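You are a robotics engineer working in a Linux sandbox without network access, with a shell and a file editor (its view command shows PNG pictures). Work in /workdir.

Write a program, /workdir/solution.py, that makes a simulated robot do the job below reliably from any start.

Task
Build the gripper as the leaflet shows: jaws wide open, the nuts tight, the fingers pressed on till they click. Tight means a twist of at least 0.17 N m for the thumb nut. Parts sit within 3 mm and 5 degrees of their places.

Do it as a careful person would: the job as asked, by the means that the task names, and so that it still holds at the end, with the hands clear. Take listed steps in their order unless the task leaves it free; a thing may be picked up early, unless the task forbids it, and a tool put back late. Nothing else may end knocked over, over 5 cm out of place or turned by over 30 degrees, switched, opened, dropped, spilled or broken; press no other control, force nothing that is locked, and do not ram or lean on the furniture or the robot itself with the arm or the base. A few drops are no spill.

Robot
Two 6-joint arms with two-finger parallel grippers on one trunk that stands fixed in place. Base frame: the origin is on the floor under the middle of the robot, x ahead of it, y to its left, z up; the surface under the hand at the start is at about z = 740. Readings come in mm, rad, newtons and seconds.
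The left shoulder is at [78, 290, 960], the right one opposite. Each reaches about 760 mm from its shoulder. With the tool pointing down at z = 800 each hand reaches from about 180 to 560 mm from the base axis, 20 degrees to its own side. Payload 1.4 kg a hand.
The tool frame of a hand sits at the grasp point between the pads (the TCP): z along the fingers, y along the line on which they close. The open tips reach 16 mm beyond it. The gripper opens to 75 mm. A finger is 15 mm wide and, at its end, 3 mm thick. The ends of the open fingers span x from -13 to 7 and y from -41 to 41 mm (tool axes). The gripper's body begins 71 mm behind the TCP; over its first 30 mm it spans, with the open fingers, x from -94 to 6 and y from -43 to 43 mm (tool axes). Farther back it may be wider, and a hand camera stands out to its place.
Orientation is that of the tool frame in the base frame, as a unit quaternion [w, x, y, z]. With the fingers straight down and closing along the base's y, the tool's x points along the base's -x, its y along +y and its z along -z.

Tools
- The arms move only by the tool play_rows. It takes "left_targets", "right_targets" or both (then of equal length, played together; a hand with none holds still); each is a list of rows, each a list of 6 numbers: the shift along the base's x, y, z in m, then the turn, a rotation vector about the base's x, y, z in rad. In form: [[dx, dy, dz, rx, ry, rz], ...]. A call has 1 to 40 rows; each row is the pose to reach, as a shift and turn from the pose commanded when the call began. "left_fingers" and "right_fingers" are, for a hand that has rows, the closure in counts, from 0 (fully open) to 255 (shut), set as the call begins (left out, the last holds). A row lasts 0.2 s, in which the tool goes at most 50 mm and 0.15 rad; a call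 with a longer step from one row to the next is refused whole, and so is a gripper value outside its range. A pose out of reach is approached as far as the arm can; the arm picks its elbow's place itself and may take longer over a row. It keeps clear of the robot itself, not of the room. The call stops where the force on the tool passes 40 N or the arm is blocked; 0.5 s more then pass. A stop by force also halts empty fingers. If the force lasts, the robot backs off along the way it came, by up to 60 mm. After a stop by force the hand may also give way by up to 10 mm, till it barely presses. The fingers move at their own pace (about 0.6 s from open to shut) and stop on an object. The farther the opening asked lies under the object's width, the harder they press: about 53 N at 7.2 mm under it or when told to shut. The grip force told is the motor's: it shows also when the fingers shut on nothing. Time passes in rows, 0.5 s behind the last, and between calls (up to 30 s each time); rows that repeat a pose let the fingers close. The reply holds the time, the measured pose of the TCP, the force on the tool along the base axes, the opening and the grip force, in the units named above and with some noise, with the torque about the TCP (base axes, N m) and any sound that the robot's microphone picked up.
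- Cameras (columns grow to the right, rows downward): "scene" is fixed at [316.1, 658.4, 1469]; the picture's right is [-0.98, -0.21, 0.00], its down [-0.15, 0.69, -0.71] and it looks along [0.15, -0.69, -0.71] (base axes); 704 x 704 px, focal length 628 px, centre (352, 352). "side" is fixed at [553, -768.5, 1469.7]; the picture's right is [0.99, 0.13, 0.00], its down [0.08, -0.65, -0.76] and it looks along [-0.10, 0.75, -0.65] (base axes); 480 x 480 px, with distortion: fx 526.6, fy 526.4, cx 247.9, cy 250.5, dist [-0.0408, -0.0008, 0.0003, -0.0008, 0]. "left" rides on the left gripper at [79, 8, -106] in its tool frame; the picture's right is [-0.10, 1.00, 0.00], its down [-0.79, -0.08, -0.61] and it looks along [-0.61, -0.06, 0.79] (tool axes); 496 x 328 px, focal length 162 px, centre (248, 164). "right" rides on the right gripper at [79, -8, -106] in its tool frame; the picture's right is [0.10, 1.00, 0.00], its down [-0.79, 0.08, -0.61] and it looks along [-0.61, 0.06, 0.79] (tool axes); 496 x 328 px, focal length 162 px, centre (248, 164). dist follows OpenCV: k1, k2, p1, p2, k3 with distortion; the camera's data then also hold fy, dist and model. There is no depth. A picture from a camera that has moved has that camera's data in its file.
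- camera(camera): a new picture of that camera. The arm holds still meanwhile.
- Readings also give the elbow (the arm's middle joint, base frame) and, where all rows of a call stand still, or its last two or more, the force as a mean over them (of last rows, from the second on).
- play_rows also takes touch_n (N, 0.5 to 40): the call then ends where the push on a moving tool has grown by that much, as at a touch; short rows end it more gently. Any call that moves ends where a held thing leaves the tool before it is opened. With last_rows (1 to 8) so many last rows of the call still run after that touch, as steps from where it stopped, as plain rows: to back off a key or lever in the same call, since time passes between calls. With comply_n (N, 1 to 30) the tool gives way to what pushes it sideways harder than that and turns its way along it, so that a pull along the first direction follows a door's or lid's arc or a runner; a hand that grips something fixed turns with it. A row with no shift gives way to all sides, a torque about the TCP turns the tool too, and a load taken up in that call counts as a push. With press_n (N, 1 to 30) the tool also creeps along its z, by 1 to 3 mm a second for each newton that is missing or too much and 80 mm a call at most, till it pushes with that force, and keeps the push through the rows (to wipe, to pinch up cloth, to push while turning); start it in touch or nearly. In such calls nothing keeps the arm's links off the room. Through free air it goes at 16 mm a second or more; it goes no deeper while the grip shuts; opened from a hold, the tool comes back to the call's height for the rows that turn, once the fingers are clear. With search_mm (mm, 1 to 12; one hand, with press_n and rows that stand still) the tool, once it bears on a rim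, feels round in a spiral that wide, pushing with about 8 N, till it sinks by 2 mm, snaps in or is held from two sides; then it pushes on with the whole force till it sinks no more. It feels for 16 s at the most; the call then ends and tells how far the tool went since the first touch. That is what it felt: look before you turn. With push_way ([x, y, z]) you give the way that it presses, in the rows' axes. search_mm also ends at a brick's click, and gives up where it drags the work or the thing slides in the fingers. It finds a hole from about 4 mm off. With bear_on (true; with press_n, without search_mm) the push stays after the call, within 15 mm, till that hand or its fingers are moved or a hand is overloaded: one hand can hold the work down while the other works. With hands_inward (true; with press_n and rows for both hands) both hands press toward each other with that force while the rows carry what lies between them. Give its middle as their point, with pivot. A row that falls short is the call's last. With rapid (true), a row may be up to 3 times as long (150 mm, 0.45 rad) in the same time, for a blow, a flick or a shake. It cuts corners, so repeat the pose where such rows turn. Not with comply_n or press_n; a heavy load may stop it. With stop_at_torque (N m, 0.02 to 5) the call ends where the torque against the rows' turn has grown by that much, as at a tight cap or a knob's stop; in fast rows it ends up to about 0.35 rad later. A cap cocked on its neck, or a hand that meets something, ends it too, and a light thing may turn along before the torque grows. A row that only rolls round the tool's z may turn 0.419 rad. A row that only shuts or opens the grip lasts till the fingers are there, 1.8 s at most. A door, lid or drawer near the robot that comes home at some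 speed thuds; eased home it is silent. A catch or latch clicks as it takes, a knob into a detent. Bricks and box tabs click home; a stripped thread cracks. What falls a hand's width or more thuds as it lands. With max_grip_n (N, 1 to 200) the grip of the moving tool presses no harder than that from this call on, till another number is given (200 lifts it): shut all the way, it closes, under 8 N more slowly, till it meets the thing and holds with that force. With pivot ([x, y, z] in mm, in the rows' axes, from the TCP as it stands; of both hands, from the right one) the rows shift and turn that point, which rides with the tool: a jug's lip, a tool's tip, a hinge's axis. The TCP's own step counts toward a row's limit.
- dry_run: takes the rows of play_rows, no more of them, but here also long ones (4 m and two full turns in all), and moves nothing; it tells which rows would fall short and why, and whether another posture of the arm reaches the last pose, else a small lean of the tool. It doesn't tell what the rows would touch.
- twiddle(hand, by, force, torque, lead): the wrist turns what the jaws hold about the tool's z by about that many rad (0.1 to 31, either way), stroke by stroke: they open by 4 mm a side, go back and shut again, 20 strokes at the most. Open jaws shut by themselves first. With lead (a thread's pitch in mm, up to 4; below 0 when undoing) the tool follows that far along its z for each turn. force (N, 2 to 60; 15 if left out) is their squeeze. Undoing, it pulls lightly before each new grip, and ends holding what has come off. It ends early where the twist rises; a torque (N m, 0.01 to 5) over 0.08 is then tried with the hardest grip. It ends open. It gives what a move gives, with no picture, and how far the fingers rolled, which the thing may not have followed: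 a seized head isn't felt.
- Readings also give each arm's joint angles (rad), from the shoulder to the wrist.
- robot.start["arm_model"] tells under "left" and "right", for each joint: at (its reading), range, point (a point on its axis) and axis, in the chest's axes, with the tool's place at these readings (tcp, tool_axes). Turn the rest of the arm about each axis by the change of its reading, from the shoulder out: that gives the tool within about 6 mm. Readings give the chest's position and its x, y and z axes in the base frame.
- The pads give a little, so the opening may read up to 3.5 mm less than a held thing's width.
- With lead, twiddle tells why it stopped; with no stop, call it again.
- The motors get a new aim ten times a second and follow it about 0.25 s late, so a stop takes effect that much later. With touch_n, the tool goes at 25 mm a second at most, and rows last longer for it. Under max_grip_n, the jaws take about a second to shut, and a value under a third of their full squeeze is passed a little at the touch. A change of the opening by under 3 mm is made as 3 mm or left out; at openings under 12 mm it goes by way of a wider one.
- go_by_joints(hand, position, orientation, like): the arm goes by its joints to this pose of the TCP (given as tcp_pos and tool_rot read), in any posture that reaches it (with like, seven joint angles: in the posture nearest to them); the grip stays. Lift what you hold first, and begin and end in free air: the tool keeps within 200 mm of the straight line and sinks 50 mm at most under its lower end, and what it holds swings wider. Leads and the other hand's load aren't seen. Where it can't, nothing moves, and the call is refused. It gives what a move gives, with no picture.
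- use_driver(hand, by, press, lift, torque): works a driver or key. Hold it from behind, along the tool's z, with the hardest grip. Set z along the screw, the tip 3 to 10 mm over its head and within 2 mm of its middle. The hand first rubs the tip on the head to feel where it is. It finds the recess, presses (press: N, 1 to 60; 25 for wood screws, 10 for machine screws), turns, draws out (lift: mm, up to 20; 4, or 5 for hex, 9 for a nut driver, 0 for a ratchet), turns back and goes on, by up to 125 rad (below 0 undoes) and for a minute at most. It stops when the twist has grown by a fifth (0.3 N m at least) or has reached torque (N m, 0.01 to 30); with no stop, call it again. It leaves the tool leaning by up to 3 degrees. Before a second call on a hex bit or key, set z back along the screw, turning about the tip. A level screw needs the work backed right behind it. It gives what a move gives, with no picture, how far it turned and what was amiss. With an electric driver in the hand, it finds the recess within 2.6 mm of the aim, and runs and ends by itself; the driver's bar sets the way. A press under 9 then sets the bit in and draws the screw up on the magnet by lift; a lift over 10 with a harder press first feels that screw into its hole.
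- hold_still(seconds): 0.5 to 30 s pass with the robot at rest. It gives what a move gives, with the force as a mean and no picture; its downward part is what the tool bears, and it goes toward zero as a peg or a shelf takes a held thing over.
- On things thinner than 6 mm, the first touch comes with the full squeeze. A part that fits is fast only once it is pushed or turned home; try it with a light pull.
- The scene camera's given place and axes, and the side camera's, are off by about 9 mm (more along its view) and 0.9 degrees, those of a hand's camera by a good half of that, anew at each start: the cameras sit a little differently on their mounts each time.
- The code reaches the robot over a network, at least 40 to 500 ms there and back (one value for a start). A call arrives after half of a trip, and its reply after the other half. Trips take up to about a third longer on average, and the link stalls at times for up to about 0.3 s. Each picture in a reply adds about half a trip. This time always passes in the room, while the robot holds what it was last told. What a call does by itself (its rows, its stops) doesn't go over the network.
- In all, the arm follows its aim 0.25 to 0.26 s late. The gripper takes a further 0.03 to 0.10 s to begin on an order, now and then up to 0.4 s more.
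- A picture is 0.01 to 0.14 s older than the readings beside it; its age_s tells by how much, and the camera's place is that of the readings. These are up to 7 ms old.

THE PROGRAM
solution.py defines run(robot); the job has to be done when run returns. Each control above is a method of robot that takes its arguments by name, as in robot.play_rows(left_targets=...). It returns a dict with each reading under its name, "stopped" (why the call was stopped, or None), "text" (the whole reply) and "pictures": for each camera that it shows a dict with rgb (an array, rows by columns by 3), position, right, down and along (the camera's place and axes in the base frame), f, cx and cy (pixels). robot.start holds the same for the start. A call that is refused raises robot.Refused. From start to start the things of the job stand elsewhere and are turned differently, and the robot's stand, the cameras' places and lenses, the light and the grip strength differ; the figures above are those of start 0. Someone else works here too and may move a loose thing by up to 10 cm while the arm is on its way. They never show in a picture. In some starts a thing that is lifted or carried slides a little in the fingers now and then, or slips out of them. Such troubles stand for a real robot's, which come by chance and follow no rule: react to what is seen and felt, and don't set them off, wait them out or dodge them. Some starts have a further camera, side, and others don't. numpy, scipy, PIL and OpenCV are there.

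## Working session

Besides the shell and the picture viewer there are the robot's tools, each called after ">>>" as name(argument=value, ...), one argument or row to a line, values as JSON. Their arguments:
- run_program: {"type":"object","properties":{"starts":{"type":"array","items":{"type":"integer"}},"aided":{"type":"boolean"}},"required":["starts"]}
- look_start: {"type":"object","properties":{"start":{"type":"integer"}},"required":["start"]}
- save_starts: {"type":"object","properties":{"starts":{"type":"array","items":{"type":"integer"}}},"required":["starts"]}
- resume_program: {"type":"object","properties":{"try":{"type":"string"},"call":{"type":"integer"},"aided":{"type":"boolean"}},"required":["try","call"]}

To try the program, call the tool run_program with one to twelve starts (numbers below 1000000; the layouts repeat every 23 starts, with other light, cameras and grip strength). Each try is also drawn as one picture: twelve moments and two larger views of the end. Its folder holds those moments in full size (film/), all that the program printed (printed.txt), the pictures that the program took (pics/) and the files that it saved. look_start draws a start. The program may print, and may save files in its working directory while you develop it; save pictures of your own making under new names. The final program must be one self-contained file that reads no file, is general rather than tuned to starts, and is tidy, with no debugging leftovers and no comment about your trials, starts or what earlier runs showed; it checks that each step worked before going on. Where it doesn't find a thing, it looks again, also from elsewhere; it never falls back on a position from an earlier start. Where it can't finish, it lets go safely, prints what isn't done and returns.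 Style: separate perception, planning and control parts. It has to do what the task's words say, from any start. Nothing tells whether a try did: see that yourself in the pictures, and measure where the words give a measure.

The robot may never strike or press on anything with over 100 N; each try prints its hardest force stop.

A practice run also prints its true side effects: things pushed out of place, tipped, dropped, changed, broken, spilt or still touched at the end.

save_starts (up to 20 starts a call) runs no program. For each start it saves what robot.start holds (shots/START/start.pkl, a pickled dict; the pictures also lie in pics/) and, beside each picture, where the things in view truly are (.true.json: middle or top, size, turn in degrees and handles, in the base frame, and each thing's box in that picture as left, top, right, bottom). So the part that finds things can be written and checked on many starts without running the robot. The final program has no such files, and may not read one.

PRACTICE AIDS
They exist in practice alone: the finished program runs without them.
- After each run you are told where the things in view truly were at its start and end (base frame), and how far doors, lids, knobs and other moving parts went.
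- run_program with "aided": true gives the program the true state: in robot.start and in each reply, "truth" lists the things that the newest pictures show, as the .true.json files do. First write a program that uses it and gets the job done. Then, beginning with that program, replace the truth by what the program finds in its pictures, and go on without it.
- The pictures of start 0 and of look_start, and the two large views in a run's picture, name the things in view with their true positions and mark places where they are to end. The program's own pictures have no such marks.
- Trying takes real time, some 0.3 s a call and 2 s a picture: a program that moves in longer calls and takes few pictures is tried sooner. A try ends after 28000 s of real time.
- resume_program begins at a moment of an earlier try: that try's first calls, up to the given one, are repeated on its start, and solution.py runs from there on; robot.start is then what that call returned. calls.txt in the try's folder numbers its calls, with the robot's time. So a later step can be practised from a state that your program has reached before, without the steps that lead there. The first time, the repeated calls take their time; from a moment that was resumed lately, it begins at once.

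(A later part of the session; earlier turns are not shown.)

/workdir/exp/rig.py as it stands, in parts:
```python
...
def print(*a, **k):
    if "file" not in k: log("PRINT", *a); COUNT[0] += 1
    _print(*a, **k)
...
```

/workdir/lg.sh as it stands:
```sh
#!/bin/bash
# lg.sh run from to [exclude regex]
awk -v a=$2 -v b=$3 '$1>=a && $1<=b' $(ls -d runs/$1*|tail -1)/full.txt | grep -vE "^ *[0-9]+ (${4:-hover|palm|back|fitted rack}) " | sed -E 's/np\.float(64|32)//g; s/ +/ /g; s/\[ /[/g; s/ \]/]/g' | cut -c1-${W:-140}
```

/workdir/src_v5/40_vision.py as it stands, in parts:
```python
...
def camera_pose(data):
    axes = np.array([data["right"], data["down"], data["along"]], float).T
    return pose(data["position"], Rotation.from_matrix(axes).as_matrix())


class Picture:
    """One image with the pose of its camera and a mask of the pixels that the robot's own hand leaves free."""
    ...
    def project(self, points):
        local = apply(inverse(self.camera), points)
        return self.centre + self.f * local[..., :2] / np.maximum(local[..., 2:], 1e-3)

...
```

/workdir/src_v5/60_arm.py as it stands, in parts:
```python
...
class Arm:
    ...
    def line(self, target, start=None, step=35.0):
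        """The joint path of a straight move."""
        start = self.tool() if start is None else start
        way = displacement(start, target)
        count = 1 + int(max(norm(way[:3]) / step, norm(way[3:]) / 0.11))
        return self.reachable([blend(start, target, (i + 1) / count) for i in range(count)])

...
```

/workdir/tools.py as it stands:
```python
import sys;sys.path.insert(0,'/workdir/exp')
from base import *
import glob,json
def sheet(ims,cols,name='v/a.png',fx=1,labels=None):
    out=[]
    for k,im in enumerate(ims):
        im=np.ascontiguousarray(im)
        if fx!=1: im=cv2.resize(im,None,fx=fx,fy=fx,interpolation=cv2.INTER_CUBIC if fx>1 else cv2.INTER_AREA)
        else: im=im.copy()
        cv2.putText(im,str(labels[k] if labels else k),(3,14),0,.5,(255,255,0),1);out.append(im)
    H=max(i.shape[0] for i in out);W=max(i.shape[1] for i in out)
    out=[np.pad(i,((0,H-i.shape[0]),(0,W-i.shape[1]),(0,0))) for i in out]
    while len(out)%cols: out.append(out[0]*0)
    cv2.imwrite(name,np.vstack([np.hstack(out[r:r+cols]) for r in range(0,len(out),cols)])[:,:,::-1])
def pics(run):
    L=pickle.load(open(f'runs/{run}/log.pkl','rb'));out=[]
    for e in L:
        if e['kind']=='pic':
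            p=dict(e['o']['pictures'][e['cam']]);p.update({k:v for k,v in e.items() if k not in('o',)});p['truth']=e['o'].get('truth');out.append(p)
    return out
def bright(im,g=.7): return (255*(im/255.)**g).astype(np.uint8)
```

>>> run_program(
  starts=[72,76,79,80,83,84,85,86,87,88,89,91],
  aided=true,
)

```text
start 72: the program ran to its end; ended at 1971 s after 725 calls; force stops 0; side effects: none; picture: runs/022_start72/film.png
truly, at the start (base frame, mm): gripper palm middle [346.0, 68.0, 760.0], turned 115.0 degrees; pinion middle [686.0, -38.0, 746.0], turned 114.0 degrees; toothed rack middle [620.0, 256.0, 757.0], turned 32.0 degrees; finger pad middle [468.0, 259.0, 753.0], turned 78.0 degrees; keeper strip middle [506.0, -174.0, 752.0], turned -102.0 degrees; toothed rack middle [386.0, 435.0, 757.0], turned -172.0 degrees; finger pad middle [579.0, 27.0, 753.0], turned -158.0 degrees; keeper strip middle [566.0, -187.0, 752.0], turned -102.0 degrees; guide wheel middle [364.0, -98.0, 746.0], turned -42.0 degrees; guide wheel middle [483.0, -6.0, 746.0], turned 60.0 degrees; guide wheel middle [672.0, -197.0, 746.0], turned -150.0 degrees; guide wheel middle [537.0, -56.0, 746.0], turned -101.0 degrees; gripper finger middle [539.0, 130.0, 750.0], turned 27.0 degrees; gripper finger middle [681.0, 36.0, 750.0], turned -164.0 degrees; thumb nut middle [628.0, -380.0, 747.0], turned 79.0 degrees; thumb nut middle [255.0, -152.0, 747.0], turned 79.0 degrees
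truly, at the end (base frame, mm): gripper palm middle [347.0, 67.0, 760.0], turned 115.0 degrees; pinion middle [347.0, 67.0, 758.0], turned 85.0 degrees; toothed rack middle [320.0, 65.0, 770.0], turned -65.0 degrees; finger pad middle [323.0, 117.0, 824.0], turned 115.0 degrees; keeper strip middle [304.0, 47.0, 768.0], turned -65.0 degrees; toothed rack middle [373.0, 69.0, 770.0], turned 116.0 degrees; finger pad middle [370.0, 16.0, 823.0], turned -65.0 degrees; keeper strip middle [388.0, 86.0, 768.0], turned -65.0 degrees; guide wheel middle [316.0, 23.0, 758.0], turned 15.0 degrees; guide wheel middle [293.0, 72.0, 758.0], turned 62.0 degrees; guide wheel middle [401.0, 62.0, 758.0], turned -72.0 degrees; guide wheel middle [378.0, 111.0, 758.0], turned -34.0 degrees; gripper finger middle [381.0, 22.0, 803.0], turned 115.0 degrees; gripper finger middle [312.0, 112.0, 803.0], turned -65.0 degrees; thumb nut middle [378.0, 111.0, 778.0], turned 143.0 degrees; thumb nut middle [293.0, 72.0, 778.0], turned 145.0 degrees
Trouble with the nut: the nut has slid in the jaws
Trouble with the finger: the finger slipped out
The gripper is built.

start 76: the program ran to its end; ended at 1680 s after 676 calls; force stops 0; side effects: none; picture: runs/022_start76/film.png
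truly, at the start (base frame, mm): gripper palm middle [507.0, -119.0, 760.0], turned -89.0 degrees; pinion middle [597.0, -456.0, 746.0], turned 20.0 degrees; toothed rack middle [512.0, 141.0, 757.0], turned 100.0 degrees; finger pad middle [566.0, 55.0, 753.0], turned -15.0 degrees; keeper strip middle [516.0, -318.0, 752.0], turned -85.0 degrees; toothed rack middle [300.0, 176.0, 757.0], turned 162.0 degrees; finger pad middle [462.0, 196.0, 753.0], turned -74.0 degrees; keeper strip middle [578.0, -313.0, 752.0], turned -85.0 degrees; guide wheel middle [619.0, -79.0, 746.0], turned -78.0 degrees; guide wheel middle [540.0, -455.0, 746.0], turned -174.0 degrees; guide wheel middle [433.0, -424.0, 746.0], turned 59.0 degrees; guide wheel middle [443.0, -506.0, 746.0], turned -98.0 degrees; gripper finger middle [645.0, 258.0, 750.0], turned 132.0 degrees; gripper finger middle [624.0, -192.0, 750.0], turned -83.0 degrees; thumb nut middle [360.0, -48.0, 747.0], turned 25.0 degrees; thumb nut middle [350.0, -224.0, 747.0], turned -94.0 degrees
truly, at the end (base frame, mm): gripper palm middle [339.0, 41.0, 760.0], turned 15.0 degrees; pinion middle [339.0, 41.0, 758.0], turned 76.0 degrees; toothed rack middle [337.0, 15.0, 770.0], turned 15.0 degrees; finger pad middle [392.0, 55.0, 824.0], turned 16.0 degrees; keeper strip middle [352.0, -4.0, 768.0], turned 15.0 degrees; toothed rack middle [342.0, 67.0, 770.0], turned -164.0 degrees; finger pad middle [286.0, 27.0, 824.0], turned -165.0 degrees; keeper strip middle [327.0, 86.0, 768.0], turned -165.0 degrees; guide wheel middle [353.0, 93.0, 758.0], turned -51.0 degrees; guide wheel middle [377.0, 3.0, 758.0], turned -128.0 degrees; guide wheel middle [325.0, -11.0, 758.0], turned 119.0 degrees; guide wheel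 middle [301.0, 79.0, 758.0], turned -23.0 degrees; gripper finger middle [389.0, 67.0, 803.0], turned -165.0 degrees; gripper finger middle [289.0, 15.0, 803.0], turned 15.0 degrees; thumb nut middle [301.0, 78.0, 778.0], turned 133.0 degrees; thumb nut middle [377.0, 3.0, 778.0], turned 5.0 degrees
The gripper is built.

start 79: the program ran to its end; ended at 2068 s after 817 calls; force stops 0; side effects: none; picture: runs/022_start79/film.png
truly, at the start (base frame, mm): gripper palm middle [523.0, 113.0, 760.0], turned -93.0 degrees; pinion middle [326.0, 154.0, 746.0], turned -134.0 degrees; toothed rack middle [663.0, 133.0, 757.0], turned 167.0 degrees; finger pad middle [496.0, 439.0, 753.0], turned -47.0 degrees; keeper strip middle [474.0, -137.0, 752.0], turned -67.0 degrees; toothed rack middle [361.0, 325.0, 757.0], turned -166.0 degrees; finger pad middle [585.0, 363.0, 753.0], turned 19.0 degrees; keeper strip middle [531.0, -112.0, 752.0], turned -67.0 degrees; guide wheel middle [422.0, 190.0, 746.0], turned 123.0 degrees; guide wheel middle [480.0, -293.0, 746.0], turned -116.0 degrees; guide wheel middle [444.0, -243.0, 746.0], turned 41.0 degrees; guide wheel middle [436.0, -344.0, 746.0], turned -16.0 degrees; gripper finger middle [635.0, -41.0, 750.0], turned -110.0 degrees; gripper finger middle [505.0, 305.0, 750.0], turned 125.0 degrees; thumb nut middle [372.0, -221.0, 747.0], turned -112.0 degrees; thumb nut middle [307.0, 19.0, 747.0], turned 57.0 degrees
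truly, at the end (base frame, mm): gripper palm middle [337.0, 3.0, 760.0], turned -90.0 degrees; pinion middle [337.0, 3.0, 758.0], turned -178.0 degrees; toothed rack middle [313.0, 12.0, 770.0], turned -90.0 degrees; finger pad middle [337.0, 58.0, 824.0], turned -90.0 degrees; keeper strip middle [290.0, 3.0, 768.0], turned -90.0 degrees; toothed rack middle [361.0, -6.0, 770.0], turned 89.0 degrees; finger pad middle [336.0, -51.0, 824.0], turned -90.0 degrees; keeper strip middle [383.0, 3.0, 768.0], turned -90.0 degrees; guide wheel middle [290.0, 30.0, 758.0], turned 82.0 degrees; guide wheel middle [384.0, 30.0, 758.0], turned -37.0 degrees; guide wheel middle [290.0, -24.0, 758.0], turned 52.0 degrees; gripper finger middle [325.0, 58.0, 803.0], turned -90.0 degrees; gripper finger middle [348.0, -51.0, 803.0], turned 89.0 degrees; thumb nut middle [290.0, 30.0, 778.0], turned 3.0 degrees; thumb nut middle [290.0, -24.0, 778.0], turned 133.0 degrees; thumb nut middle [383.0, -24.0, 778.0], turned -136.0 degrees
Trouble with the palm: the palm slipped out
Trouble with the nut: the nut has slid in the jaws
Trouble with the nut: the nut slipped out
The gripper is built.

start 80: the program ran to its end; ended at 1950 s after 697 calls; force stops 0; side effects: none; picture: runs/022_start80/film.png
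truly, at the start (base frame, mm): gripper palm middle [386.0, 45.0, 760.0], turned 58.0 degrees; pinion middle [571.0, -346.0, 746.0], turned -159.0 degrees; toothed rack middle [543.0, 167.0, 757.0], turned 98.0 degrees; finger pad middle [521.0, -17.0, 753.0], turned -51.0 degrees; keeper strip middle [544.0, -151.0, 752.0], turned -109.0 degrees; toothed rack middle [400.0, 357.0, 757.0], turned -91.0 degrees; finger pad middle [586.0, 320.0, 753.0], turned 152.0 degrees; keeper strip middle [603.0, -171.0, 752.0], turned -109.0 degrees; guide wheel middle [444.0, -282.0, 746.0], turned 89.0 degrees; guide wheel middle [479.0, -192.0, 746.0], turned -64.0 degrees; guide wheel middle [341.0, -236.0, 746.0], turned -119.0 degrees; guide wheel middle [341.0, -106.0, 746.0], turned -92.0 degrees; gripper finger middle [644.0, 123.0, 750.0], turned -22.0 degrees; gripper finger middle [429.0, 234.0, 750.0], turned 5.0 degrees; thumb nut middle [430.0, -128.0, 747.0], turned -28.0 degrees; thumb nut middle [656.0, -27.0, 747.0], turned -24.0 degrees
truly, at the end (base frame, mm): gripper palm middle [347.0, 1.0, 760.0], turned 0.0 degrees; pinion middle [348.0, 1.0, 758.0], turned 120.0 degrees; toothed rack middle [339.0, -23.0, 770.0], turned 0.0 degrees; finger pad middle [403.0, 1.0, 824.0], turned 0.0 degrees; keeper strip middle [347.0, -45.0, 768.0], turned -180.0 degrees; toothed rack middle [357.0, 25.0, 770.0], turned -180.0 degrees; finger pad middle [293.0, 1.0, 824.0], turned 0.0 degrees; keeper strip middle [347.0, 47.0, 768.0], turned -180.0 degrees; guide wheel middle [374.0, -45.0, 758.0], turned 89.0 degrees; guide wheel middle [374.0, 48.0, 758.0], turned -79.0 degrees; guide wheel middle [320.0, -45.0, 758.0], turned -104.0 degrees; guide wheel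 middle [320.0, 48.0, 758.0], turned -107.0 degrees; gripper finger middle [293.0, -11.0, 803.0], turned 0.0 degrees; gripper finger middle [403.0, 13.0, 803.0], turned -180.0 degrees; thumb nut middle [320.0, 48.0, 778.0], turned 71.0 degrees; thumb nut middle [374.0, 48.0, 778.0], turned 28.0 degrees
The gripper is built.

start 83: the program ran to its end; ended at 1812 s after 746 calls; force stops 0; side effects: none; picture: runs/022_start83/film.png
truly, at the start (base frame, mm): gripper palm middle [506.0, 95.0, 760.0], turned -96.0 degrees; pinion middle [561.0, -87.0, 746.0], turned -129.0 degrees; toothed rack middle [689.0, 71.0, 757.0], turned -87.0 degrees; finger pad middle [495.0, 369.0, 753.0], turned 146.0 degrees; keeper strip middle [601.0, -193.0, 752.0], turned -87.0 degrees; toothed rack middle [341.0, 168.0, 757.0], turned 108.0 degrees; finger pad middle [402.0, 243.0, 753.0], turned 100.0 degrees; keeper strip middle [663.0, -190.0, 752.0], turned -87.0 degrees; guide wheel middle [519.0, -253.0, 746.0], turned -17.0 degrees; guide wheel middle [357.0, -125.0, 746.0], turned -167.0 degrees; guide wheel middle [474.0, -74.0, 746.0], turned 80.0 degrees; guide wheel middle [492.0, -204.0, 746.0], turned -51.0 degrees; gripper finger middle [508.0, 265.0, 750.0], turned 174.0 degrees; gripper finger middle [392.0, 372.0, 750.0], turned -160.0 degrees; thumb nut middle [563.0, -31.0, 747.0], turned -42.0 degrees; thumb nut middle [326.0, 43.0, 747.0], turned -7.0 degrees
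truly, at the end (base frame, mm): gripper palm middle [345.0, -2.0, 760.0], turned 165.0 degrees; pinion middle [344.0, -2.0, 758.0], turned -45.0 degrees; toothed rack middle [329.0, -23.0, 770.0], turned -14.0 degrees; finger pad middle [398.0, -17.0, 824.0], turned 165.0 degrees; keeper strip middle [333.0, -48.0, 768.0], turned -15.0 degrees; toothed rack middle [360.0, 19.0, 770.0], turned 165.0 degrees; finger pad middle [291.0, 12.0, 824.0], turned -16.0 degrees; keeper strip middle [356.0, 42.0, 768.0], turned 165.0 degrees; guide wheel middle [383.0, 36.0, 758.0], turned -19.0 degrees; guide wheel middle [359.0, -54.0, 758.0], turned 39.0 degrees; guide wheel middle [330.0, 50.0, 758.0], turned -51.0 degrees; gripper finger middle [401.0, -5.0, 803.0], turned 164.0 degrees; gripper finger middle [288.0, 0.0, 803.0], turned -15.0 degrees; thumb nut middle [330.0, 49.0, 778.0], turned 55.0 degrees; thumb nut middle [382.0, 36.0, 778.0], turned 78.0 degrees; thumb nut middle [307.0, -40.0, 778.0], turned -23.0 degrees
Trouble with the rack: the rack cannot be reached
The gripper is built.

start 84: the program ran to its end; ended at 1907 s after 728 calls; force stops 0; side effects: none; picture: runs/022_start84/film.png
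truly, at the start (base frame, mm): gripper palm middle [518.0, -98.0, 760.0], turned -92.0 degrees; pinion middle [411.0, 27.0, 746.0], turned -39.0 degrees; toothed rack middle [511.0, 206.0, 757.0], turned -97.0 degrees; finger pad middle [578.0, 81.0, 753.0], turned 104.0 degrees; keeper strip middle [544.0, -368.0, 752.0], turned -71.0 degrees; toothed rack middle [285.0, -58.0, 757.0], turned 89.0 degrees; finger pad middle [634.0, 6.0, 753.0], turned 55.0 degrees; keeper strip middle [602.0, -348.0, 752.0], turned -71.0 degrees; guide wheel middle [643.0, -480.0, 746.0], turned 2.0 degrees; guide wheel middle [473.0, -252.0, 746.0], turned -86.0 degrees; guide wheel middle [386.0, -445.0, 746.0], turned -43.0 degrees; guide wheel middle [497.0, -491.0, 746.0], turned -110.0 degrees; gripper finger middle [654.0, -185.0, 750.0], turned 165.0 degrees; gripper finger middle [346.0, 280.0, 750.0], turned 125.0 degrees; thumb nut middle [361.0, -339.0, 747.0], turned -33.0 degrees; thumb nut middle [420.0, -506.0, 747.0], turned -172.0 degrees
truly, at the end (base frame, mm): gripper palm middle [343.0, 113.0, 760.0], turned 28.0 degrees; pinion middle [343.0, 113.0, 758.0], turned -1.0 degrees; toothed rack middle [339.0, 139.0, 770.0], turned -151.0 degrees; finger pad middle [294.0, 87.0, 824.0], turned 29.0 degrees; keeper strip middle [364.0, 72.0, 768.0], turned 28.0 degrees; toothed rack middle [346.0, 87.0, 770.0], turned 28.0 degrees; finger pad middle [391.0, 140.0, 824.0], turned 27.0 degrees; keeper strip middle [321.0, 153.0, 768.0], turned 28.0 degrees; guide wheel middle [344.0, 167.0, 758.0], turned 82.0 degrees; guide wheel middle [388.0, 85.0, 758.0], turned -39.0 degrees; guide wheel middle [341.0, 59.0, 758.0], turned 3.0 degrees; guide wheel middle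 [297.0, 141.0, 758.0], turned -38.0 degrees; gripper finger middle [385.0, 151.0, 803.0], turned -152.0 degrees; gripper finger middle [300.0, 76.0, 803.0], turned 28.0 degrees; thumb nut middle [341.0, 59.0, 778.0], turned 97.0 degrees; thumb nut middle [388.0, 85.0, 778.0], turned -102.0 degrees
Trouble with the rack: the rack slipped out
Trouble with the finger: a pose was out of reach
The gripper is built.

start 85: the program ran to its end; ended at 1904 s after 733 calls; force stops 1, the hardest at 40 N; side effects: gr pad1 is still touched; picture: runs/022_start85/film.png
truly, at the start (base frame, mm): gripper palm middle [515.0, 211.0, 760.0], turned 98.0 degrees; pinion middle [612.0, -244.0, 746.0], turned -108.0 degrees; toothed rack middle [453.0, -6.0, 757.0], turned -119.0 degrees; finger pad middle [559.0, 359.0, 753.0], turned 58.0 degrees; keeper strip middle [569.0, -128.0, 752.0], turned -100.0 degrees; toothed rack middle [367.0, 159.0, 757.0], turned -136.0 degrees; finger pad middle [472.0, 382.0, 753.0], turned 172.0 degrees; keeper strip middle [630.0, -139.0, 752.0], turned -100.0 degrees; guide wheel middle [620.0, 64.0, 746.0], turned 17.0 degrees; guide wheel middle [669.0, 112.0, 746.0], turned -73.0 degrees; guide wheel middle [296.0, -50.0, 746.0], turned -109.0 degrees; guide wheel middle [379.0, -193.0, 746.0], turned -131.0 degrees; gripper finger middle [546.0, 478.0, 750.0], turned 125.0 degrees; gripper finger middle [356.0, 280.0, 750.0], turned 86.0 degrees; thumb nut middle [270.0, -167.0, 747.0], turned 58.0 degrees; thumb nut middle [505.0, -95.0, 747.0], turned 28.0 degrees
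truly, at the end (base frame, mm): gripper palm middle [334.0, -4.0, 760.0], turned 89.0 degrees; pinion middle [334.0, -4.0, 758.0], turned -61.0 degrees; toothed rack middle [310.0, 6.0, 769.0], turned -91.0 degrees; finger pad middle [559.0, 359.0, 753.0], turned 58.0 degrees; keeper strip middle [288.0, -4.0, 768.0], turned -91.0 degrees; toothed rack middle [359.0, -13.0, 769.0], turned 90.0 degrees; finger pad middle [469.0, 401.0, 754.0], turned 165.0 degrees; keeper strip middle [380.0, -5.0, 768.0], turned -91.0 degrees; guide wheel middle [381.0, 22.0, 758.0], turned -27.0 degrees; guide wheel middle [288.0, 24.0, 758.0], turned -35.0 degrees; guide wheel middle [380.0, -32.0, 758.0], turned -81.0 degrees; gripper finger middle [323.0, 52.0, 803.0], turned -91.0 degrees; gripper finger middle [346.0, -59.0, 803.0], turned 89.0 degrees; thumb nut middle [380.0, -32.0, 778.0], turned 131.0 degrees; thumb nut middle [381.0, 22.0, 778.0], turned -159.0 degrees; thumb nut middle [287.0, -30.0, 778.0], turned -168.0 degrees
Trouble with the wheel: the hand did not get where it was sent
Trouble with the finger: stopped in row 13 (left hand): the force on the tool passed its limit at 40 N (the readings are from after the stop); the commanded pose is now the measured one
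Trouble with the finger: the finger slipped out
Trouble with the pad: the jaws did not shut on the pad as they should
Trouble with the pad: the jaws did not shut on the pad as they should
Trouble with the pad: the jaws did not shut on the pad as they should
Trouble with the pad: the jaws did not shut on the pad as they should
Trouble with the pad: the jaws did not shut on the pad as they should
Trouble with the pad: the jaws did not shut on the pad as they should
Trouble with the pad: the jaws did not shut on the pad as they should
Trouble with the pad: the jaws did not shut on the pad as they should
Trouble with the pad: the jaws did not shut on the pad as they should
Trouble with the pad: the jaws did not shut on the pad as they should
END RuntimeError: dev limit

start 86: the program ran to its end; ended at 1734 s after 709 calls; force stops 0; side effects: none; picture: runs/022_start86/film.png
truly, at the start (base frame, mm): gripper palm middle [482.0, 132.0, 760.0], turned -97.0 degrees; pinion middle [363.0, 232.0, 746.0], turned 59.0 degrees; toothed rack middle [344.0, 329.0, 757.0], turned 91.0 degrees; finger pad middle [437.0, 367.0, 753.0], turned 127.0 degrees; keeper strip middle [519.0, -116.0, 752.0], turned -87.0 degrees; toothed rack middle [608.0, 385.0, 757.0], turned -155.0 degrees; finger pad middle [421.0, 308.0, 753.0], turned 177.0 degrees; keeper strip middle [581.0, -112.0, 752.0], turned -87.0 degrees; guide wheel middle [659.0, 184.0, 746.0], turned -35.0 degrees; guide wheel middle [315.0, 84.0, 746.0], turned -138.0 degrees; guide wheel middle [525.0, -291.0, 746.0], turned 58.0 degrees; guide wheel middle [591.0, 2.0, 746.0], turned -13.0 degrees; gripper finger middle [610.0, 83.0, 750.0], turned 80.0 degrees; gripper finger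 middle [548.0, 281.0, 750.0], turned -135.0 degrees; thumb nut middle [462.0, 316.0, 747.0], turned 108.0 degrees; thumb nut middle [425.0, -69.0, 747.0], turned 8.0 degrees
truly, at the end (base frame, mm): gripper palm middle [362.0, -2.0, 760.0], turned -120.0 degrees; pinion middle [362.0, -3.0, 758.0], turned -30.0 degrees; toothed rack middle [379.0, -22.0, 770.0], turned 61.0 degrees; finger pad middle [388.0, 46.0, 824.0], turned 62.0 degrees; keeper strip middle [321.0, 20.0, 768.0], turned -120.0 degrees; toothed rack middle [344.0, 17.0, 770.0], turned -119.0 degrees; finger pad middle [335.0, -50.0, 824.0], turned 60.0 degrees; keeper strip middle [402.0, -26.0, 768.0], turned 60.0 degrees; guide wheel middle [308.0, -3.0, 758.0], turned -109.0 degrees; guide wheel middle [335.0, 44.0, 758.0], turned 173.0 degrees; guide wheel middle [389.0, -49.0, 758.0], turned 100.0 degrees; guide wheel middle [416.0, -2.0, 758.0], turned 3.0 degrees; gripper finger middle [378.0, 51.0, 803.0], turned -119.0 degrees; gripper finger middle [345.0, -56.0, 803.0], turned 60.0 degrees; thumb nut middle [335.0, 44.0, 778.0], turned 130.0 degrees; thumb nut middle [308.0, -3.0, 778.0], turned 139.0 degrees
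The gripper is built.

start 87: the program ran to its end; ended at 1763 s after 714 calls; force stops 0; side effects: none; picture: runs/022_start87/film.png
truly, at the start (base frame, mm): gripper palm middle [508.0, 15.0, 760.0], turned -91.0 degrees; pinion middle [312.0, -398.0, 746.0], turned 53.0 degrees; toothed rack middle [322.0, -50.0, 757.0], turned 55.0 degrees; finger pad middle [473.0, 150.0, 753.0], turned 14.0 degrees; keeper strip middle [465.0, -189.0, 752.0], turned -86.0 degrees; toothed rack middle [629.0, -77.0, 757.0], turned 125.0 degrees; finger pad middle [361.0, 175.0, 753.0], turned 134.0 degrees; keeper strip middle [527.0, -185.0, 752.0], turned -86.0 degrees; guide wheel middle [631.0, -235.0, 746.0], turned -151.0 degrees; guide wheel middle [640.0, -319.0, 746.0], turned 17.0 degrees; guide wheel middle [665.0, -417.0, 746.0], turned -52.0 degrees; guide wheel middle [279.0, -305.0, 746.0], turned -62.0 degrees; gripper finger middle [478.0, 402.0, 750.0], turned -12.0 degrees; gripper finger middle [611.0, 192.0, 750.0], turned 84.0 degrees; thumb nut middle [399.0, -12.0, 747.0], turned -115.0 degrees; thumb nut middle [537.0, 164.0, 747.0], turned 138.0 degrees
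truly, at the end (base frame, mm): gripper palm middle [344.0, 8.0, 760.0], turned -43.0 degrees; pinion middle [344.0, 8.0, 758.0], turned -161.0 degrees; toothed rack middle [367.0, 20.0, 770.0], turned 136.0 degrees; finger pad middle [384.0, -30.0, 824.0], turned -43.0 degrees; keeper strip middle [312.0, -26.0, 768.0], turned -43.0 degrees; toothed rack middle [321.0, -3.0, 770.0], turned -43.0 degrees; finger pad middle [304.0, 46.0, 824.0], turned 137.0 degrees; keeper strip middle [375.0, 42.0, 768.0], turned -43.0 degrees; guide wheel middle [293.0, -7.0, 758.0], turned -45.0 degrees; guide wheel middle [356.0, 61.0, 758.0], turned 127.0 degrees; guide wheel middle [395.0, 24.0, 758.0], turned -52.0 degrees; guide wheel middle [332.0, -44.0, 758.0], turned 45.0 degrees; gripper finger middle [392.0, -21.0, 803.0], turned 137.0 degrees; gripper finger middle [296.0, 37.0, 803.0], turned -43.0 degrees; thumb nut middle [292.0, -7.0, 778.0], turned -34.0 degrees; thumb nut middle [355.0, 61.0, 778.0], turned 87.0 degrees
The gripper is built.

start 88: the program ran to its end; ended at 1495 s after 537 calls; force stops 0; side effects: gr leaflet on the floor; picture: runs/022_start88/film.png
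truly, at the start (base frame, mm): gripper palm middle [603.0, -7.0, 760.0], turned 93.0 degrees; pinion middle [401.0, -271.0, 746.0], turned -63.0 degrees; toothed rack middle [464.0, 271.0, 757.0], turned -22.0 degrees; finger pad middle [634.0, 176.0, 753.0], turned -54.0 degrees; keeper strip middle [497.0, -278.0, 752.0], turned -63.0 degrees; toothed rack middle [711.0, 250.0, 757.0], turned 12.0 degrees; finger pad middle [475.0, 206.0, 753.0], turned 153.0 degrees; keeper strip middle [552.0, -249.0, 752.0], turned -63.0 degrees; guide wheel middle [477.0, -110.0, 746.0], turned 24.0 degrees; guide wheel middle [352.0, -478.0, 746.0], turned -106.0 degrees; guide wheel middle [310.0, -217.0, 746.0], turned 92.0 degrees; guide wheel middle [624.0, -349.0, 746.0], turned -47.0 degrees; gripper finger middle [465.0, 93.0, 750.0], turned -69.0 degrees; gripper finger middle [468.0, -31.0, 750.0], turned 53.0 degrees; thumb nut middle [445.0, -460.0, 747.0], turned -84.0 degrees; thumb nut middle [737.0, -298.0, 747.0], turned 26.0 degrees
truly, at the end (base frame, mm): gripper palm middle [339.0, -7.0, 760.0], turned 165.0 degrees; pinion middle [339.0, -7.0, 758.0], turned -76.0 degrees; toothed rack middle [324.0, -29.0, 769.0], turned -15.0 degrees; finger pad middle [634.0, 176.0, 753.0], turned -54.0 degrees; keeper strip middle [350.0, 37.0, 768.0], turned 165.0 degrees; toothed rack middle [354.0, 14.0, 769.0], turned 165.0 degrees; finger pad middle [475.0, 206.0, 753.0], turned 153.0 degrees; keeper strip middle [326.0, -52.0, 768.0], turned -15.0 degrees; guide wheel middle [324.0, 44.0, 758.0], turned -7.0 degrees; guide wheel middle [377.0, 31.0, 758.0], turned -78.0 degrees; guide wheel middle [301.0, -45.0, 758.0], turned 92.0 degrees; guide wheel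 middle [353.0, -59.0, 758.0], turned -33.0 degrees; gripper finger middle [465.0, 93.0, 750.0], turned -69.0 degrees; gripper finger middle [468.0, -31.0, 750.0], turned 53.0 degrees; thumb nut middle [325.0, 45.0, 778.0], turned -65.0 degrees; thumb nut middle [798.0, -467.0, 747.0], turned 74.0 degrees
Trouble with the keeper: the keeper did not enter
Trouble with the nut: the nut cannot be reached
Trouble with the nut: the nut cannot be reached
Trouble with the nut: the nut cannot be reached
Trouble with the nut: the nut cannot be reached
Trouble with the nut: the nut cannot be reached
Trouble with the nut: the nut cannot be reached
Trouble with the nut: the nut cannot be reached
Trouble with the nut: the nut cannot be reached
Trouble with the nut: the nut cannot be reached
Trouble with the nut: the nut cannot be reached
Trouble with the nut: the nut cannot be reached
Trouble with the nut: the nut cannot be reached
END RuntimeError: dev limit

start 89: the program ran to its end; ended at 1839 s after 714 calls; force stops 0; side effects: none; picture: runs/022_start89/film.png
truly, at the start (base frame, mm): gripper palm middle [474.0, -47.0, 760.0], turned 107.0 degrees; pinion middle [320.0, -392.0, 746.0], turned 161.0 degrees; toothed rack middle [546.0, 124.0, 757.0], turned -154.0 degrees; finger pad middle [342.0, -101.0, 753.0], turned -176.0 degrees; keeper strip middle [452.0, -299.0, 752.0], turned -94.0 degrees; toothed rack middle [395.0, 112.0, 757.0], turned 13.0 degrees; finger pad middle [581.0, 188.0, 753.0], turned -171.0 degrees; keeper strip middle [514.0, -304.0, 752.0], turned -94.0 degrees; guide wheel middle [652.0, 14.0, 746.0], turned 127.0 degrees; guide wheel middle [359.0, -168.0, 746.0], turned 42.0 degrees; guide wheel middle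 [363.0, -295.0, 746.0], turned -48.0 degrees; guide wheel middle [634.0, -452.0, 746.0], turned 22.0 degrees; gripper finger middle [362.0, 246.0, 750.0], turned -118.0 degrees; gripper finger middle [539.0, 293.0, 750.0], turned -43.0 degrees; thumb nut middle [563.0, -188.0, 747.0], turned -156.0 degrees; thumb nut middle [674.0, -120.0, 747.0], turned 99.0 degrees
truly, at the end (base frame, mm): gripper palm middle [351.0, -4.0, 760.0], turned 178.0 degrees; pinion middle [351.0, -4.0, 758.0], turned 179.0 degrees; toothed rack middle [361.0, 20.0, 770.0], turned 178.0 degrees; finger pad middle [296.0, -2.0, 824.0], turned 179.0 degrees; keeper strip middle [349.0, -50.0, 768.0], turned 178.0 degrees; toothed rack middle [341.0, -28.0, 770.0], turned -2.0 degrees; finger pad middle [405.0, -7.0, 824.0], turned 178.0 degrees; keeper strip middle [353.0, 42.0, 768.0], turned 178.0 degrees; guide wheel middle [380.0, 41.0, 758.0], turned 111.0 degrees; guide wheel middle [326.0, 43.0, 758.0], turned 39.0 degrees; guide wheel middle [322.0, -50.0, 758.0], turned -20.0 degrees; guide wheel middle [376.0, -51.0, 758.0], turned 66.0 degrees; gripper finger middle [406.0, 6.0, 803.0], turned 177.0 degrees; gripper finger middle [295.0, -14.0, 803.0], turned -2.0 degrees; thumb nut middle [323.0, -49.0, 778.0], turned -161.0 degrees; thumb nut middle [380.0, 41.0, 778.0], turned 167.0 degrees
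The gripper is built.

start 91: the program ran to its end; ended at 1873 s after 777 calls; force stops 0; side effects: none; picture: runs/022_start91/film.png
truly, at the start (base frame, mm): gripper palm middle [323.0, -111.0, 760.0], turned -71.0 degrees; pinion middle [621.0, -110.0, 746.0], turned -24.0 degrees; toothed rack middle [645.0, 247.0, 757.0], turned 85.0 degrees; finger pad middle [424.0, 221.0, 753.0], turned 88.0 degrees; keeper strip middle [499.0, -211.0, 752.0], turned -113.0 degrees; toothed rack middle [511.0, -99.0, 757.0], turned 21.0 degrees; finger pad middle [515.0, 26.0, 753.0], turned 10.0 degrees; keeper strip middle [555.0, -235.0, 752.0], turned -113.0 degrees; guide wheel middle [464.0, 146.0, 746.0], turned 123.0 degrees; guide wheel middle [629.0, -190.0, 746.0], turned -117.0 degrees; guide wheel middle [665.0, -335.0, 746.0], turned 103.0 degrees; guide wheel middle [467.0, -386.0, 746.0], turned -160.0 degrees; gripper finger middle [568.0, 328.0, 750.0], turned 76.0 degrees; gripper finger middle [598.0, -4.0, 750.0], turned -138.0 degrees; thumb nut middle [559.0, 139.0, 747.0], turned -159.0 degrees; thumb nut middle [537.0, -332.0, 747.0], turned 177.0 degrees
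truly, at the end (base frame, mm): gripper palm middle [358.0, 1.0, 760.0], turned -31.0 degrees; pinion middle [358.0, 1.0, 758.0], turned -30.0 degrees; toothed rack middle [378.0, 17.0, 770.0], turned 149.0 degrees; finger pad middle [310.0, 29.0, 824.0], turned -31.0 degrees; keeper strip middle [334.0, -39.0, 768.0], turned 149.0 degrees; toothed rack middle [337.0, -15.0, 770.0], turned -30.0 degrees; finger pad middle [405.0, -28.0, 824.0], turned -32.0 degrees; keeper strip middle [381.0, 40.0, 768.0], turned 149.0 degrees; guide wheel middle [357.0, -53.0, 758.0], turned -131.0 degrees; guide wheel middle [405.0, 27.0, 758.0], turned 98.0 degrees; guide wheel middle [311.0, -26.0, 758.0], turned -145.0 degrees; gripper finger middle [304.0, 18.0, 803.0], turned -31.0 degrees; gripper finger middle [411.0, -17.0, 803.0], turned 148.0 degrees; thumb nut middle [405.0, 27.0, 778.0], turned -85.0 degrees; thumb nut middle [358.0, 54.0, 778.0], turned -42.0 degrees; thumb nut middle [311.0, -25.0, 778.0], turned 161.0 degrees
Trouble with the nut: the jaws did not shut on the nut as they should
The gripper is built.
```

```bash
cd /workdir; grep -nE "PRINT|== drag" runs/022_start88/full.txt | cut -c1-130 | head -20; T=$(grep "== drag nut" runs/022_start88/full.txt | head -1 | awk '{print $1}'); ./lg.sh 022_start88 $((T-2)) $((T+130)) 'hover|palm|back|rack|--' | head -60
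```

```text
378: 631 PRINT Trouble with the keeper: the keeper did not enter
615:1362 == drag nut right [ 773.  -475.1  747. ] [-64.1  15.7   0. ]
622:1385 PRINT Trouble with the nut: the nut cannot be reached
630:1403 PRINT Trouble with the nut: the nut cannot be reached
638:1403 PRINT Trouble with the nut: the nut cannot be reached
646:1403 PRINT Trouble with the nut: the nut cannot be reached
654:1403 PRINT Trouble with the nut: the nut cannot be reached
662:1403 PRINT Trouble with the nut: the nut cannot be reached
670:1403 PRINT Trouble with the nut: the nut cannot be reached
678:1403 PRINT Trouble with the nut: the nut cannot be reached
686:1403 PRINT Trouble with the nut: the nut cannot be reached
694:1403 PRINT Trouble with the nut: the nut cannot be reached
702:1403 PRINT Trouble with the nut: the nut cannot be reached
710:1403 PRINT Trouble with the nut: the nut cannot be reached
1362 pic 101 verify
1362 fitted nut 0.98 91 1.0 0.92 [-0.1 0.4 -1.6 -0.4 -0.3 0.]
1362 == drag nut right [773. -475.1 747.] [-64.1 15.7 0.]
1385 pic 102 part
1385 part nut 0.99 90 1.0 [26.5 4.8 0.4 -0. -0. -0.]
1385 REPLAN
1385 TROUBLE 
1385 PRINT Trouble with the nut: the nut cannot be reached
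1403 found nut 0 [794.7 -469.7 747.] 0
1403 pic 103 look
1403 inventory {'wheel': 0, 'pinion': 0, 'rack': 0, 'keeper': 0, 'nut': 1, 'finger': 2, 'pad': 2} 0
1403 TROUBLE 
1403 PRINT Trouble with the nut: the nut cannot be reached
1403 found nut 0 [794.7 -469.7 747.] 0
1403 pic 104 look
1403 inventory {'wheel': 0, 'pinion': 0, 'rack': 0, 'keeper': 0, 'nut': 1, 'finger': 2, 'pad': 2} 0
1403 TROUBLE 
1403 PRINT Trouble with the nut: the nut cannot be reached
1403 found nut 0 [794.7 -469.7 747.] 0
1403 pic 105 look
1403 inventory {'wheel': 0, 'pinion': 0, 'rack': 0, 'keeper': 0, 'nut': 1, 'finger': 2, 'pad': 2} 0
1403 TROUBLE 
1403 PRINT Trouble with the nut: the nut cannot be reached
1403 found nut 0 [794.7 -469.7 747.] 0
1403 pic 106 look
1403 inventory {'wheel': 0, 'pinion': 0, 'rack': 0, 'keeper': 0, 'nut': 1, 'finger': 2, 'pad': 2} 0
1403 TROUBLE 
1403 PRINT Trouble with the nut: the nut cannot be reached
1403 found nut 0 [794.7 -469.7 747.] 0
1403 pic 107 look
1403 inventory {'wheel': 0, 'pinion': 0, 'rack': 0, 'keeper': 0, 'nut': 1, 'finger': 2, 'pad': 2} 0
1403 TROUBLE 
1403 PRINT Trouble with the nut: the nut cannot be reached
1403 found nut 0 [794.7 -469.7 747.] 0
1403 pic 108 look
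1403 inventory {'wheel': 0, 'pinion': 0, 'rack': 0, 'keeper': 0, 'nut': 1, 'finger': 2, 'pad': 2} 0
1403 TROUBLE 
1403 PRINT Trouble with the nut: the nut cannot be reached
1403 found nut 0 [794.7 -469.7 747.] 0
1403 pic 109 look
1403 inventory {'wheel': 0, 'pinion': 0, 'rack': 0, 'keeper': 0, 'nut': 1, 'finger': 2, 'pad': 2} 0
1403 TROUBLE 
1403 PRINT Trouble with the nut: the nut cannot be reached
1403 found nut 0 [794.7 -469.7 747.] 0
1403 pic 110 look
1403 inventory {'wheel': 0, 'pinion': 0, 'rack': 0, 'keeper': 0, 'nut': 1, 'finger': 2, 'pad': 2} 0
1403 TROUBLE 
1403 PRINT Trouble with the nut: the nut cannot be reached
1403 found nut 0 [794.7 -469.7 747.] 0
1403 pic 111 look
1403 inventory {'wheel': 0, 'pinion': 0, 'rack': 0, 'keeper': 0, 'nut': 1, 'finger': 2, 'pad': 2} 0
1403 TROUBLE 
1403 PRINT Trouble with the nut: the nut cannot be reached
1403 found nut 0 [794.7 -469.7 747.] 0
1403 pic 112 look
1403 inventory {'wheel': 0, 'pinion': 0, 'rack': 0, 'keeper': 0, 'nut': 1, 'finger': 2, 'pad': 2} 0
1403 TROUBLE 
1403 PRINT Trouble with the nut: the nut cannot be reached
1403 found nut 0 [794.7 -469.7 747.] 0
1403 pic 113 look
```

View /workdir/runs/022_start88/film.png

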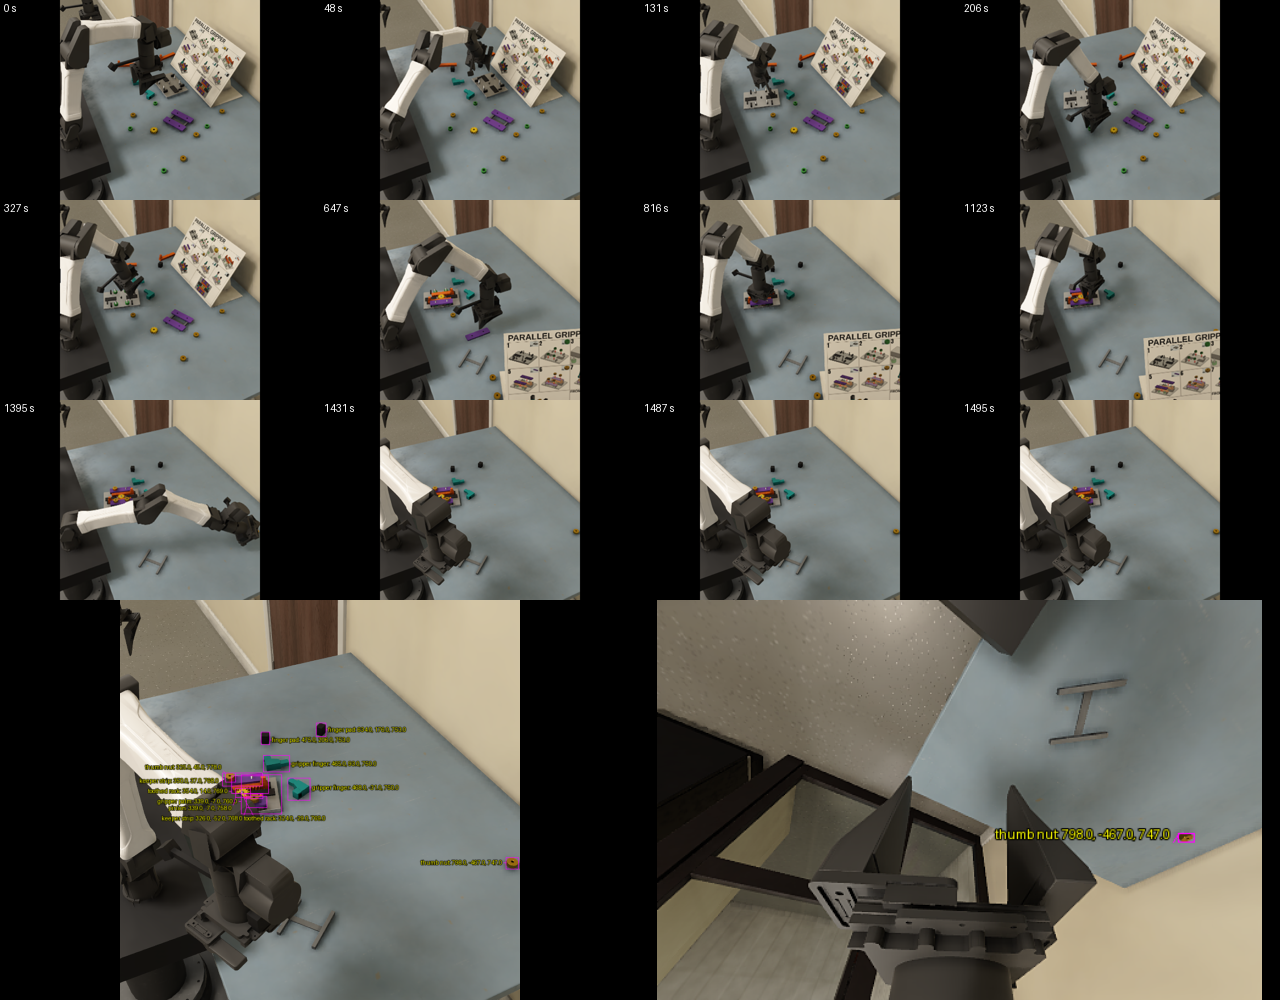

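```bash
cd /workdir; ./lg.sh 022_start88 325 640 'palm|back|rack|--|load|seen|fitted|landed|closed|pic|part|found|lowered|peck' | head -40; grep -l -i leaflet shots/*/pics/*.true.json | head -3; python3 - <<'E'
import json,glob
for f in sorted(glob.glob('/workdir/shots/*/pics/*.true.json')):
    d=json.load(open(f))
    L=d if isinstance(d,list) else d.get('things',d)
    for t in L:
        if isinstance(t,dict) and any(w in t.get('name','') for w in('leaf','sheet','stand')): print(f.split('/')[3],f[-16:-10],{k:v for k,v in t.items() if k!='box'})
E
```

```text
 327 == pinion right 0.05 tilt [0, 0] 34 [400. -274.7 740.] [342.6 -6.6 752.]
 332 hover [-0.5 0. -1.4 -0.1 0.2 -0.]
 347 hover [-0.3 1.7 -0.1 0.2 0.1 0.2]
 358 == rack left 0.13 tilt [5, 5] 9.6 [470.3 265.3 740.] [327.8 -27.9 752.]
 369 hover [1.4 1. -0.8 0. -0.2 0.1]
 381 hover [1.7 -1.2 -0.1 -0.3 -0.2 -0.3]
 393 == rack left 4.46 tilt [35, 35] 9.6 [713.4 256.2 740.] [365. -250. 740.]
 400 hover [-0. 1.2 4.4 -0. -0.1 -0.1]
 400 missed rack [740.4 612.5 752.] 0.24 251 0.94
 417 call 181 play_rows {'the left forearm leant on something, up to 6 N': ''}
 417 hover [1.8 -0.3 -3. 0.1 -1. 0.2]
 417 missed nut [445.2 -460.1 747.] 0.0 107 0.05
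 417 missed nut [557.6 -374.9 747.] 0.0 101 0.13
 417 missed keeper [552.8 -251.4 752.] 0.02 139 0.0
 417 missed keeper [489.1 -267.5 752.] 0.1 191 0.0
 421 put [0. -5.3 6.6 -1.7 0. -0.5] [-0.7 2.5 4.7]
 425 == rack right 0.19 tilt [0, 0] 9.6 [365. -255.3 740.] [357.3 14.7 752.]
 439 hover [0. -2.1 -2. -0. 0.1 -0.2]
 439 missed rack [365. -255.3 757.4] 0.11 283 0.02
 439 REPLAN
 448 missed nut [557.6 -374.9 747.] 0.0 0 0.0
 448 inventory {'wheel': 0, 'pinion': 0, 'rack': 1, 'keeper': 1, 'nut': 4, 'finger': 2, 'pad': 2} 0
 448 == rack right 1.2 tilt [5, 5] 9.6 [440.2 -295.3 740.] [357.3 14.7 752.]
 457 hover [-0.02 -0.03 -0.27 0.23 -0.01 -0.08]
 457 missed rack [440.2 -295.3 757.4] 0.44 387 0.45
 457 REPLAN
 464 missed pad [604.7 -238.9 753.8] 0.0 101 0.0
 464 inventory {'wheel': 0, 'pinion': 0, 'rack': 1, 'keeper': 1, 'nut': 4, 'finger': 2, 'pad': 3} 0
 464 == rack right 0.33 tilt [0, 0] 9.6 [434.2 -350.5 740.] [357.3 14.7 752.]
 472 hover [0.97 0.27 0.89 0. 0.02 0.14]
 472 missed pad [604.7 -238.9 753.8] 0.55 105 0.44
 472 missed rack [434.2 -350.5 757.4] 0.53 383 0.55
 472 REPLAN
 479 missed nut [416.2 -464.8 747.] 0.5 90 1.0
 479 missed nut [734.9 -302.9 747.] 0.0 107 0.0
 479 missed nut [431.5 -482.5 747.] 0.43 61 1.0
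 479 inventory {'wheel': 0, 'pinion': 0, 'rack': 1, 'keeper': 1, 'nut': 4, 'finger': 2, 'pad': 3} 0
 479 == rack right 0.31 tilt [0, 0] 9.6 [422.9 -408.8 740.] [357.3 14.7 752.]
 486 hover [-0.78 -0.4 -0.45 0.23 -0.17 0.18]
 486 missed nut [734.9 -302.9 747.] 0.6 101 0.18
```

```bash
cd /workdir; ls shots | tr '\n' ' '; ls shots/0/pics; cat > t61.py <<'E'
from dev import *
ims=[]
for i in (0,3,9,12,15,19):
    s=pickle.load(open(f'shots/{i}/start.pkl','rb'));d=s['pictures']['scene'];p=Picture(d,camera_pose(d));im=d['rgb'].copy()
    for x in range(600,1001,100):
        a=p.project(np.array([[x,-600,740.],[x,600,740]])).astype(int);cv2.line(im,tuple(map(int,a[0])),tuple(map(int,a[1])),(255,0,0),1)
    for y in range(-400,401,200):
        a=p.project(np.array([[600,y,740.],[1000,y,740]])).astype(int);cv2.line(im,tuple(map(int,a[0])),tuple(map(int,a[1])),(255,0,0) if y else (0,0,255),1)
    ims.append(cv2.resize(im,(480,480),interpolation=cv2.INTER_AREA))
cv2.imwrite('v/a.png',np.vstack([np.hstack(ims[:3]),np.hstack(ims[3:])])[:,:,::-1])
E
python3 t61.py
```

```text
0 1 10 11 12 13 14 15 16 17 18 19 2 20 21 22 23 24 25 26 27 28 29 3 30 31 32 33 34 35 36 37 38 39 4 5 6 7 8 9 000_left.json
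000_left.png
000_left.true.json
000_right.json
000_right.png
000_right.true.json
000_scene.json
000_scene.png
000_scene.true.json
000_side.json
000_side.png
000_side.true.json
```

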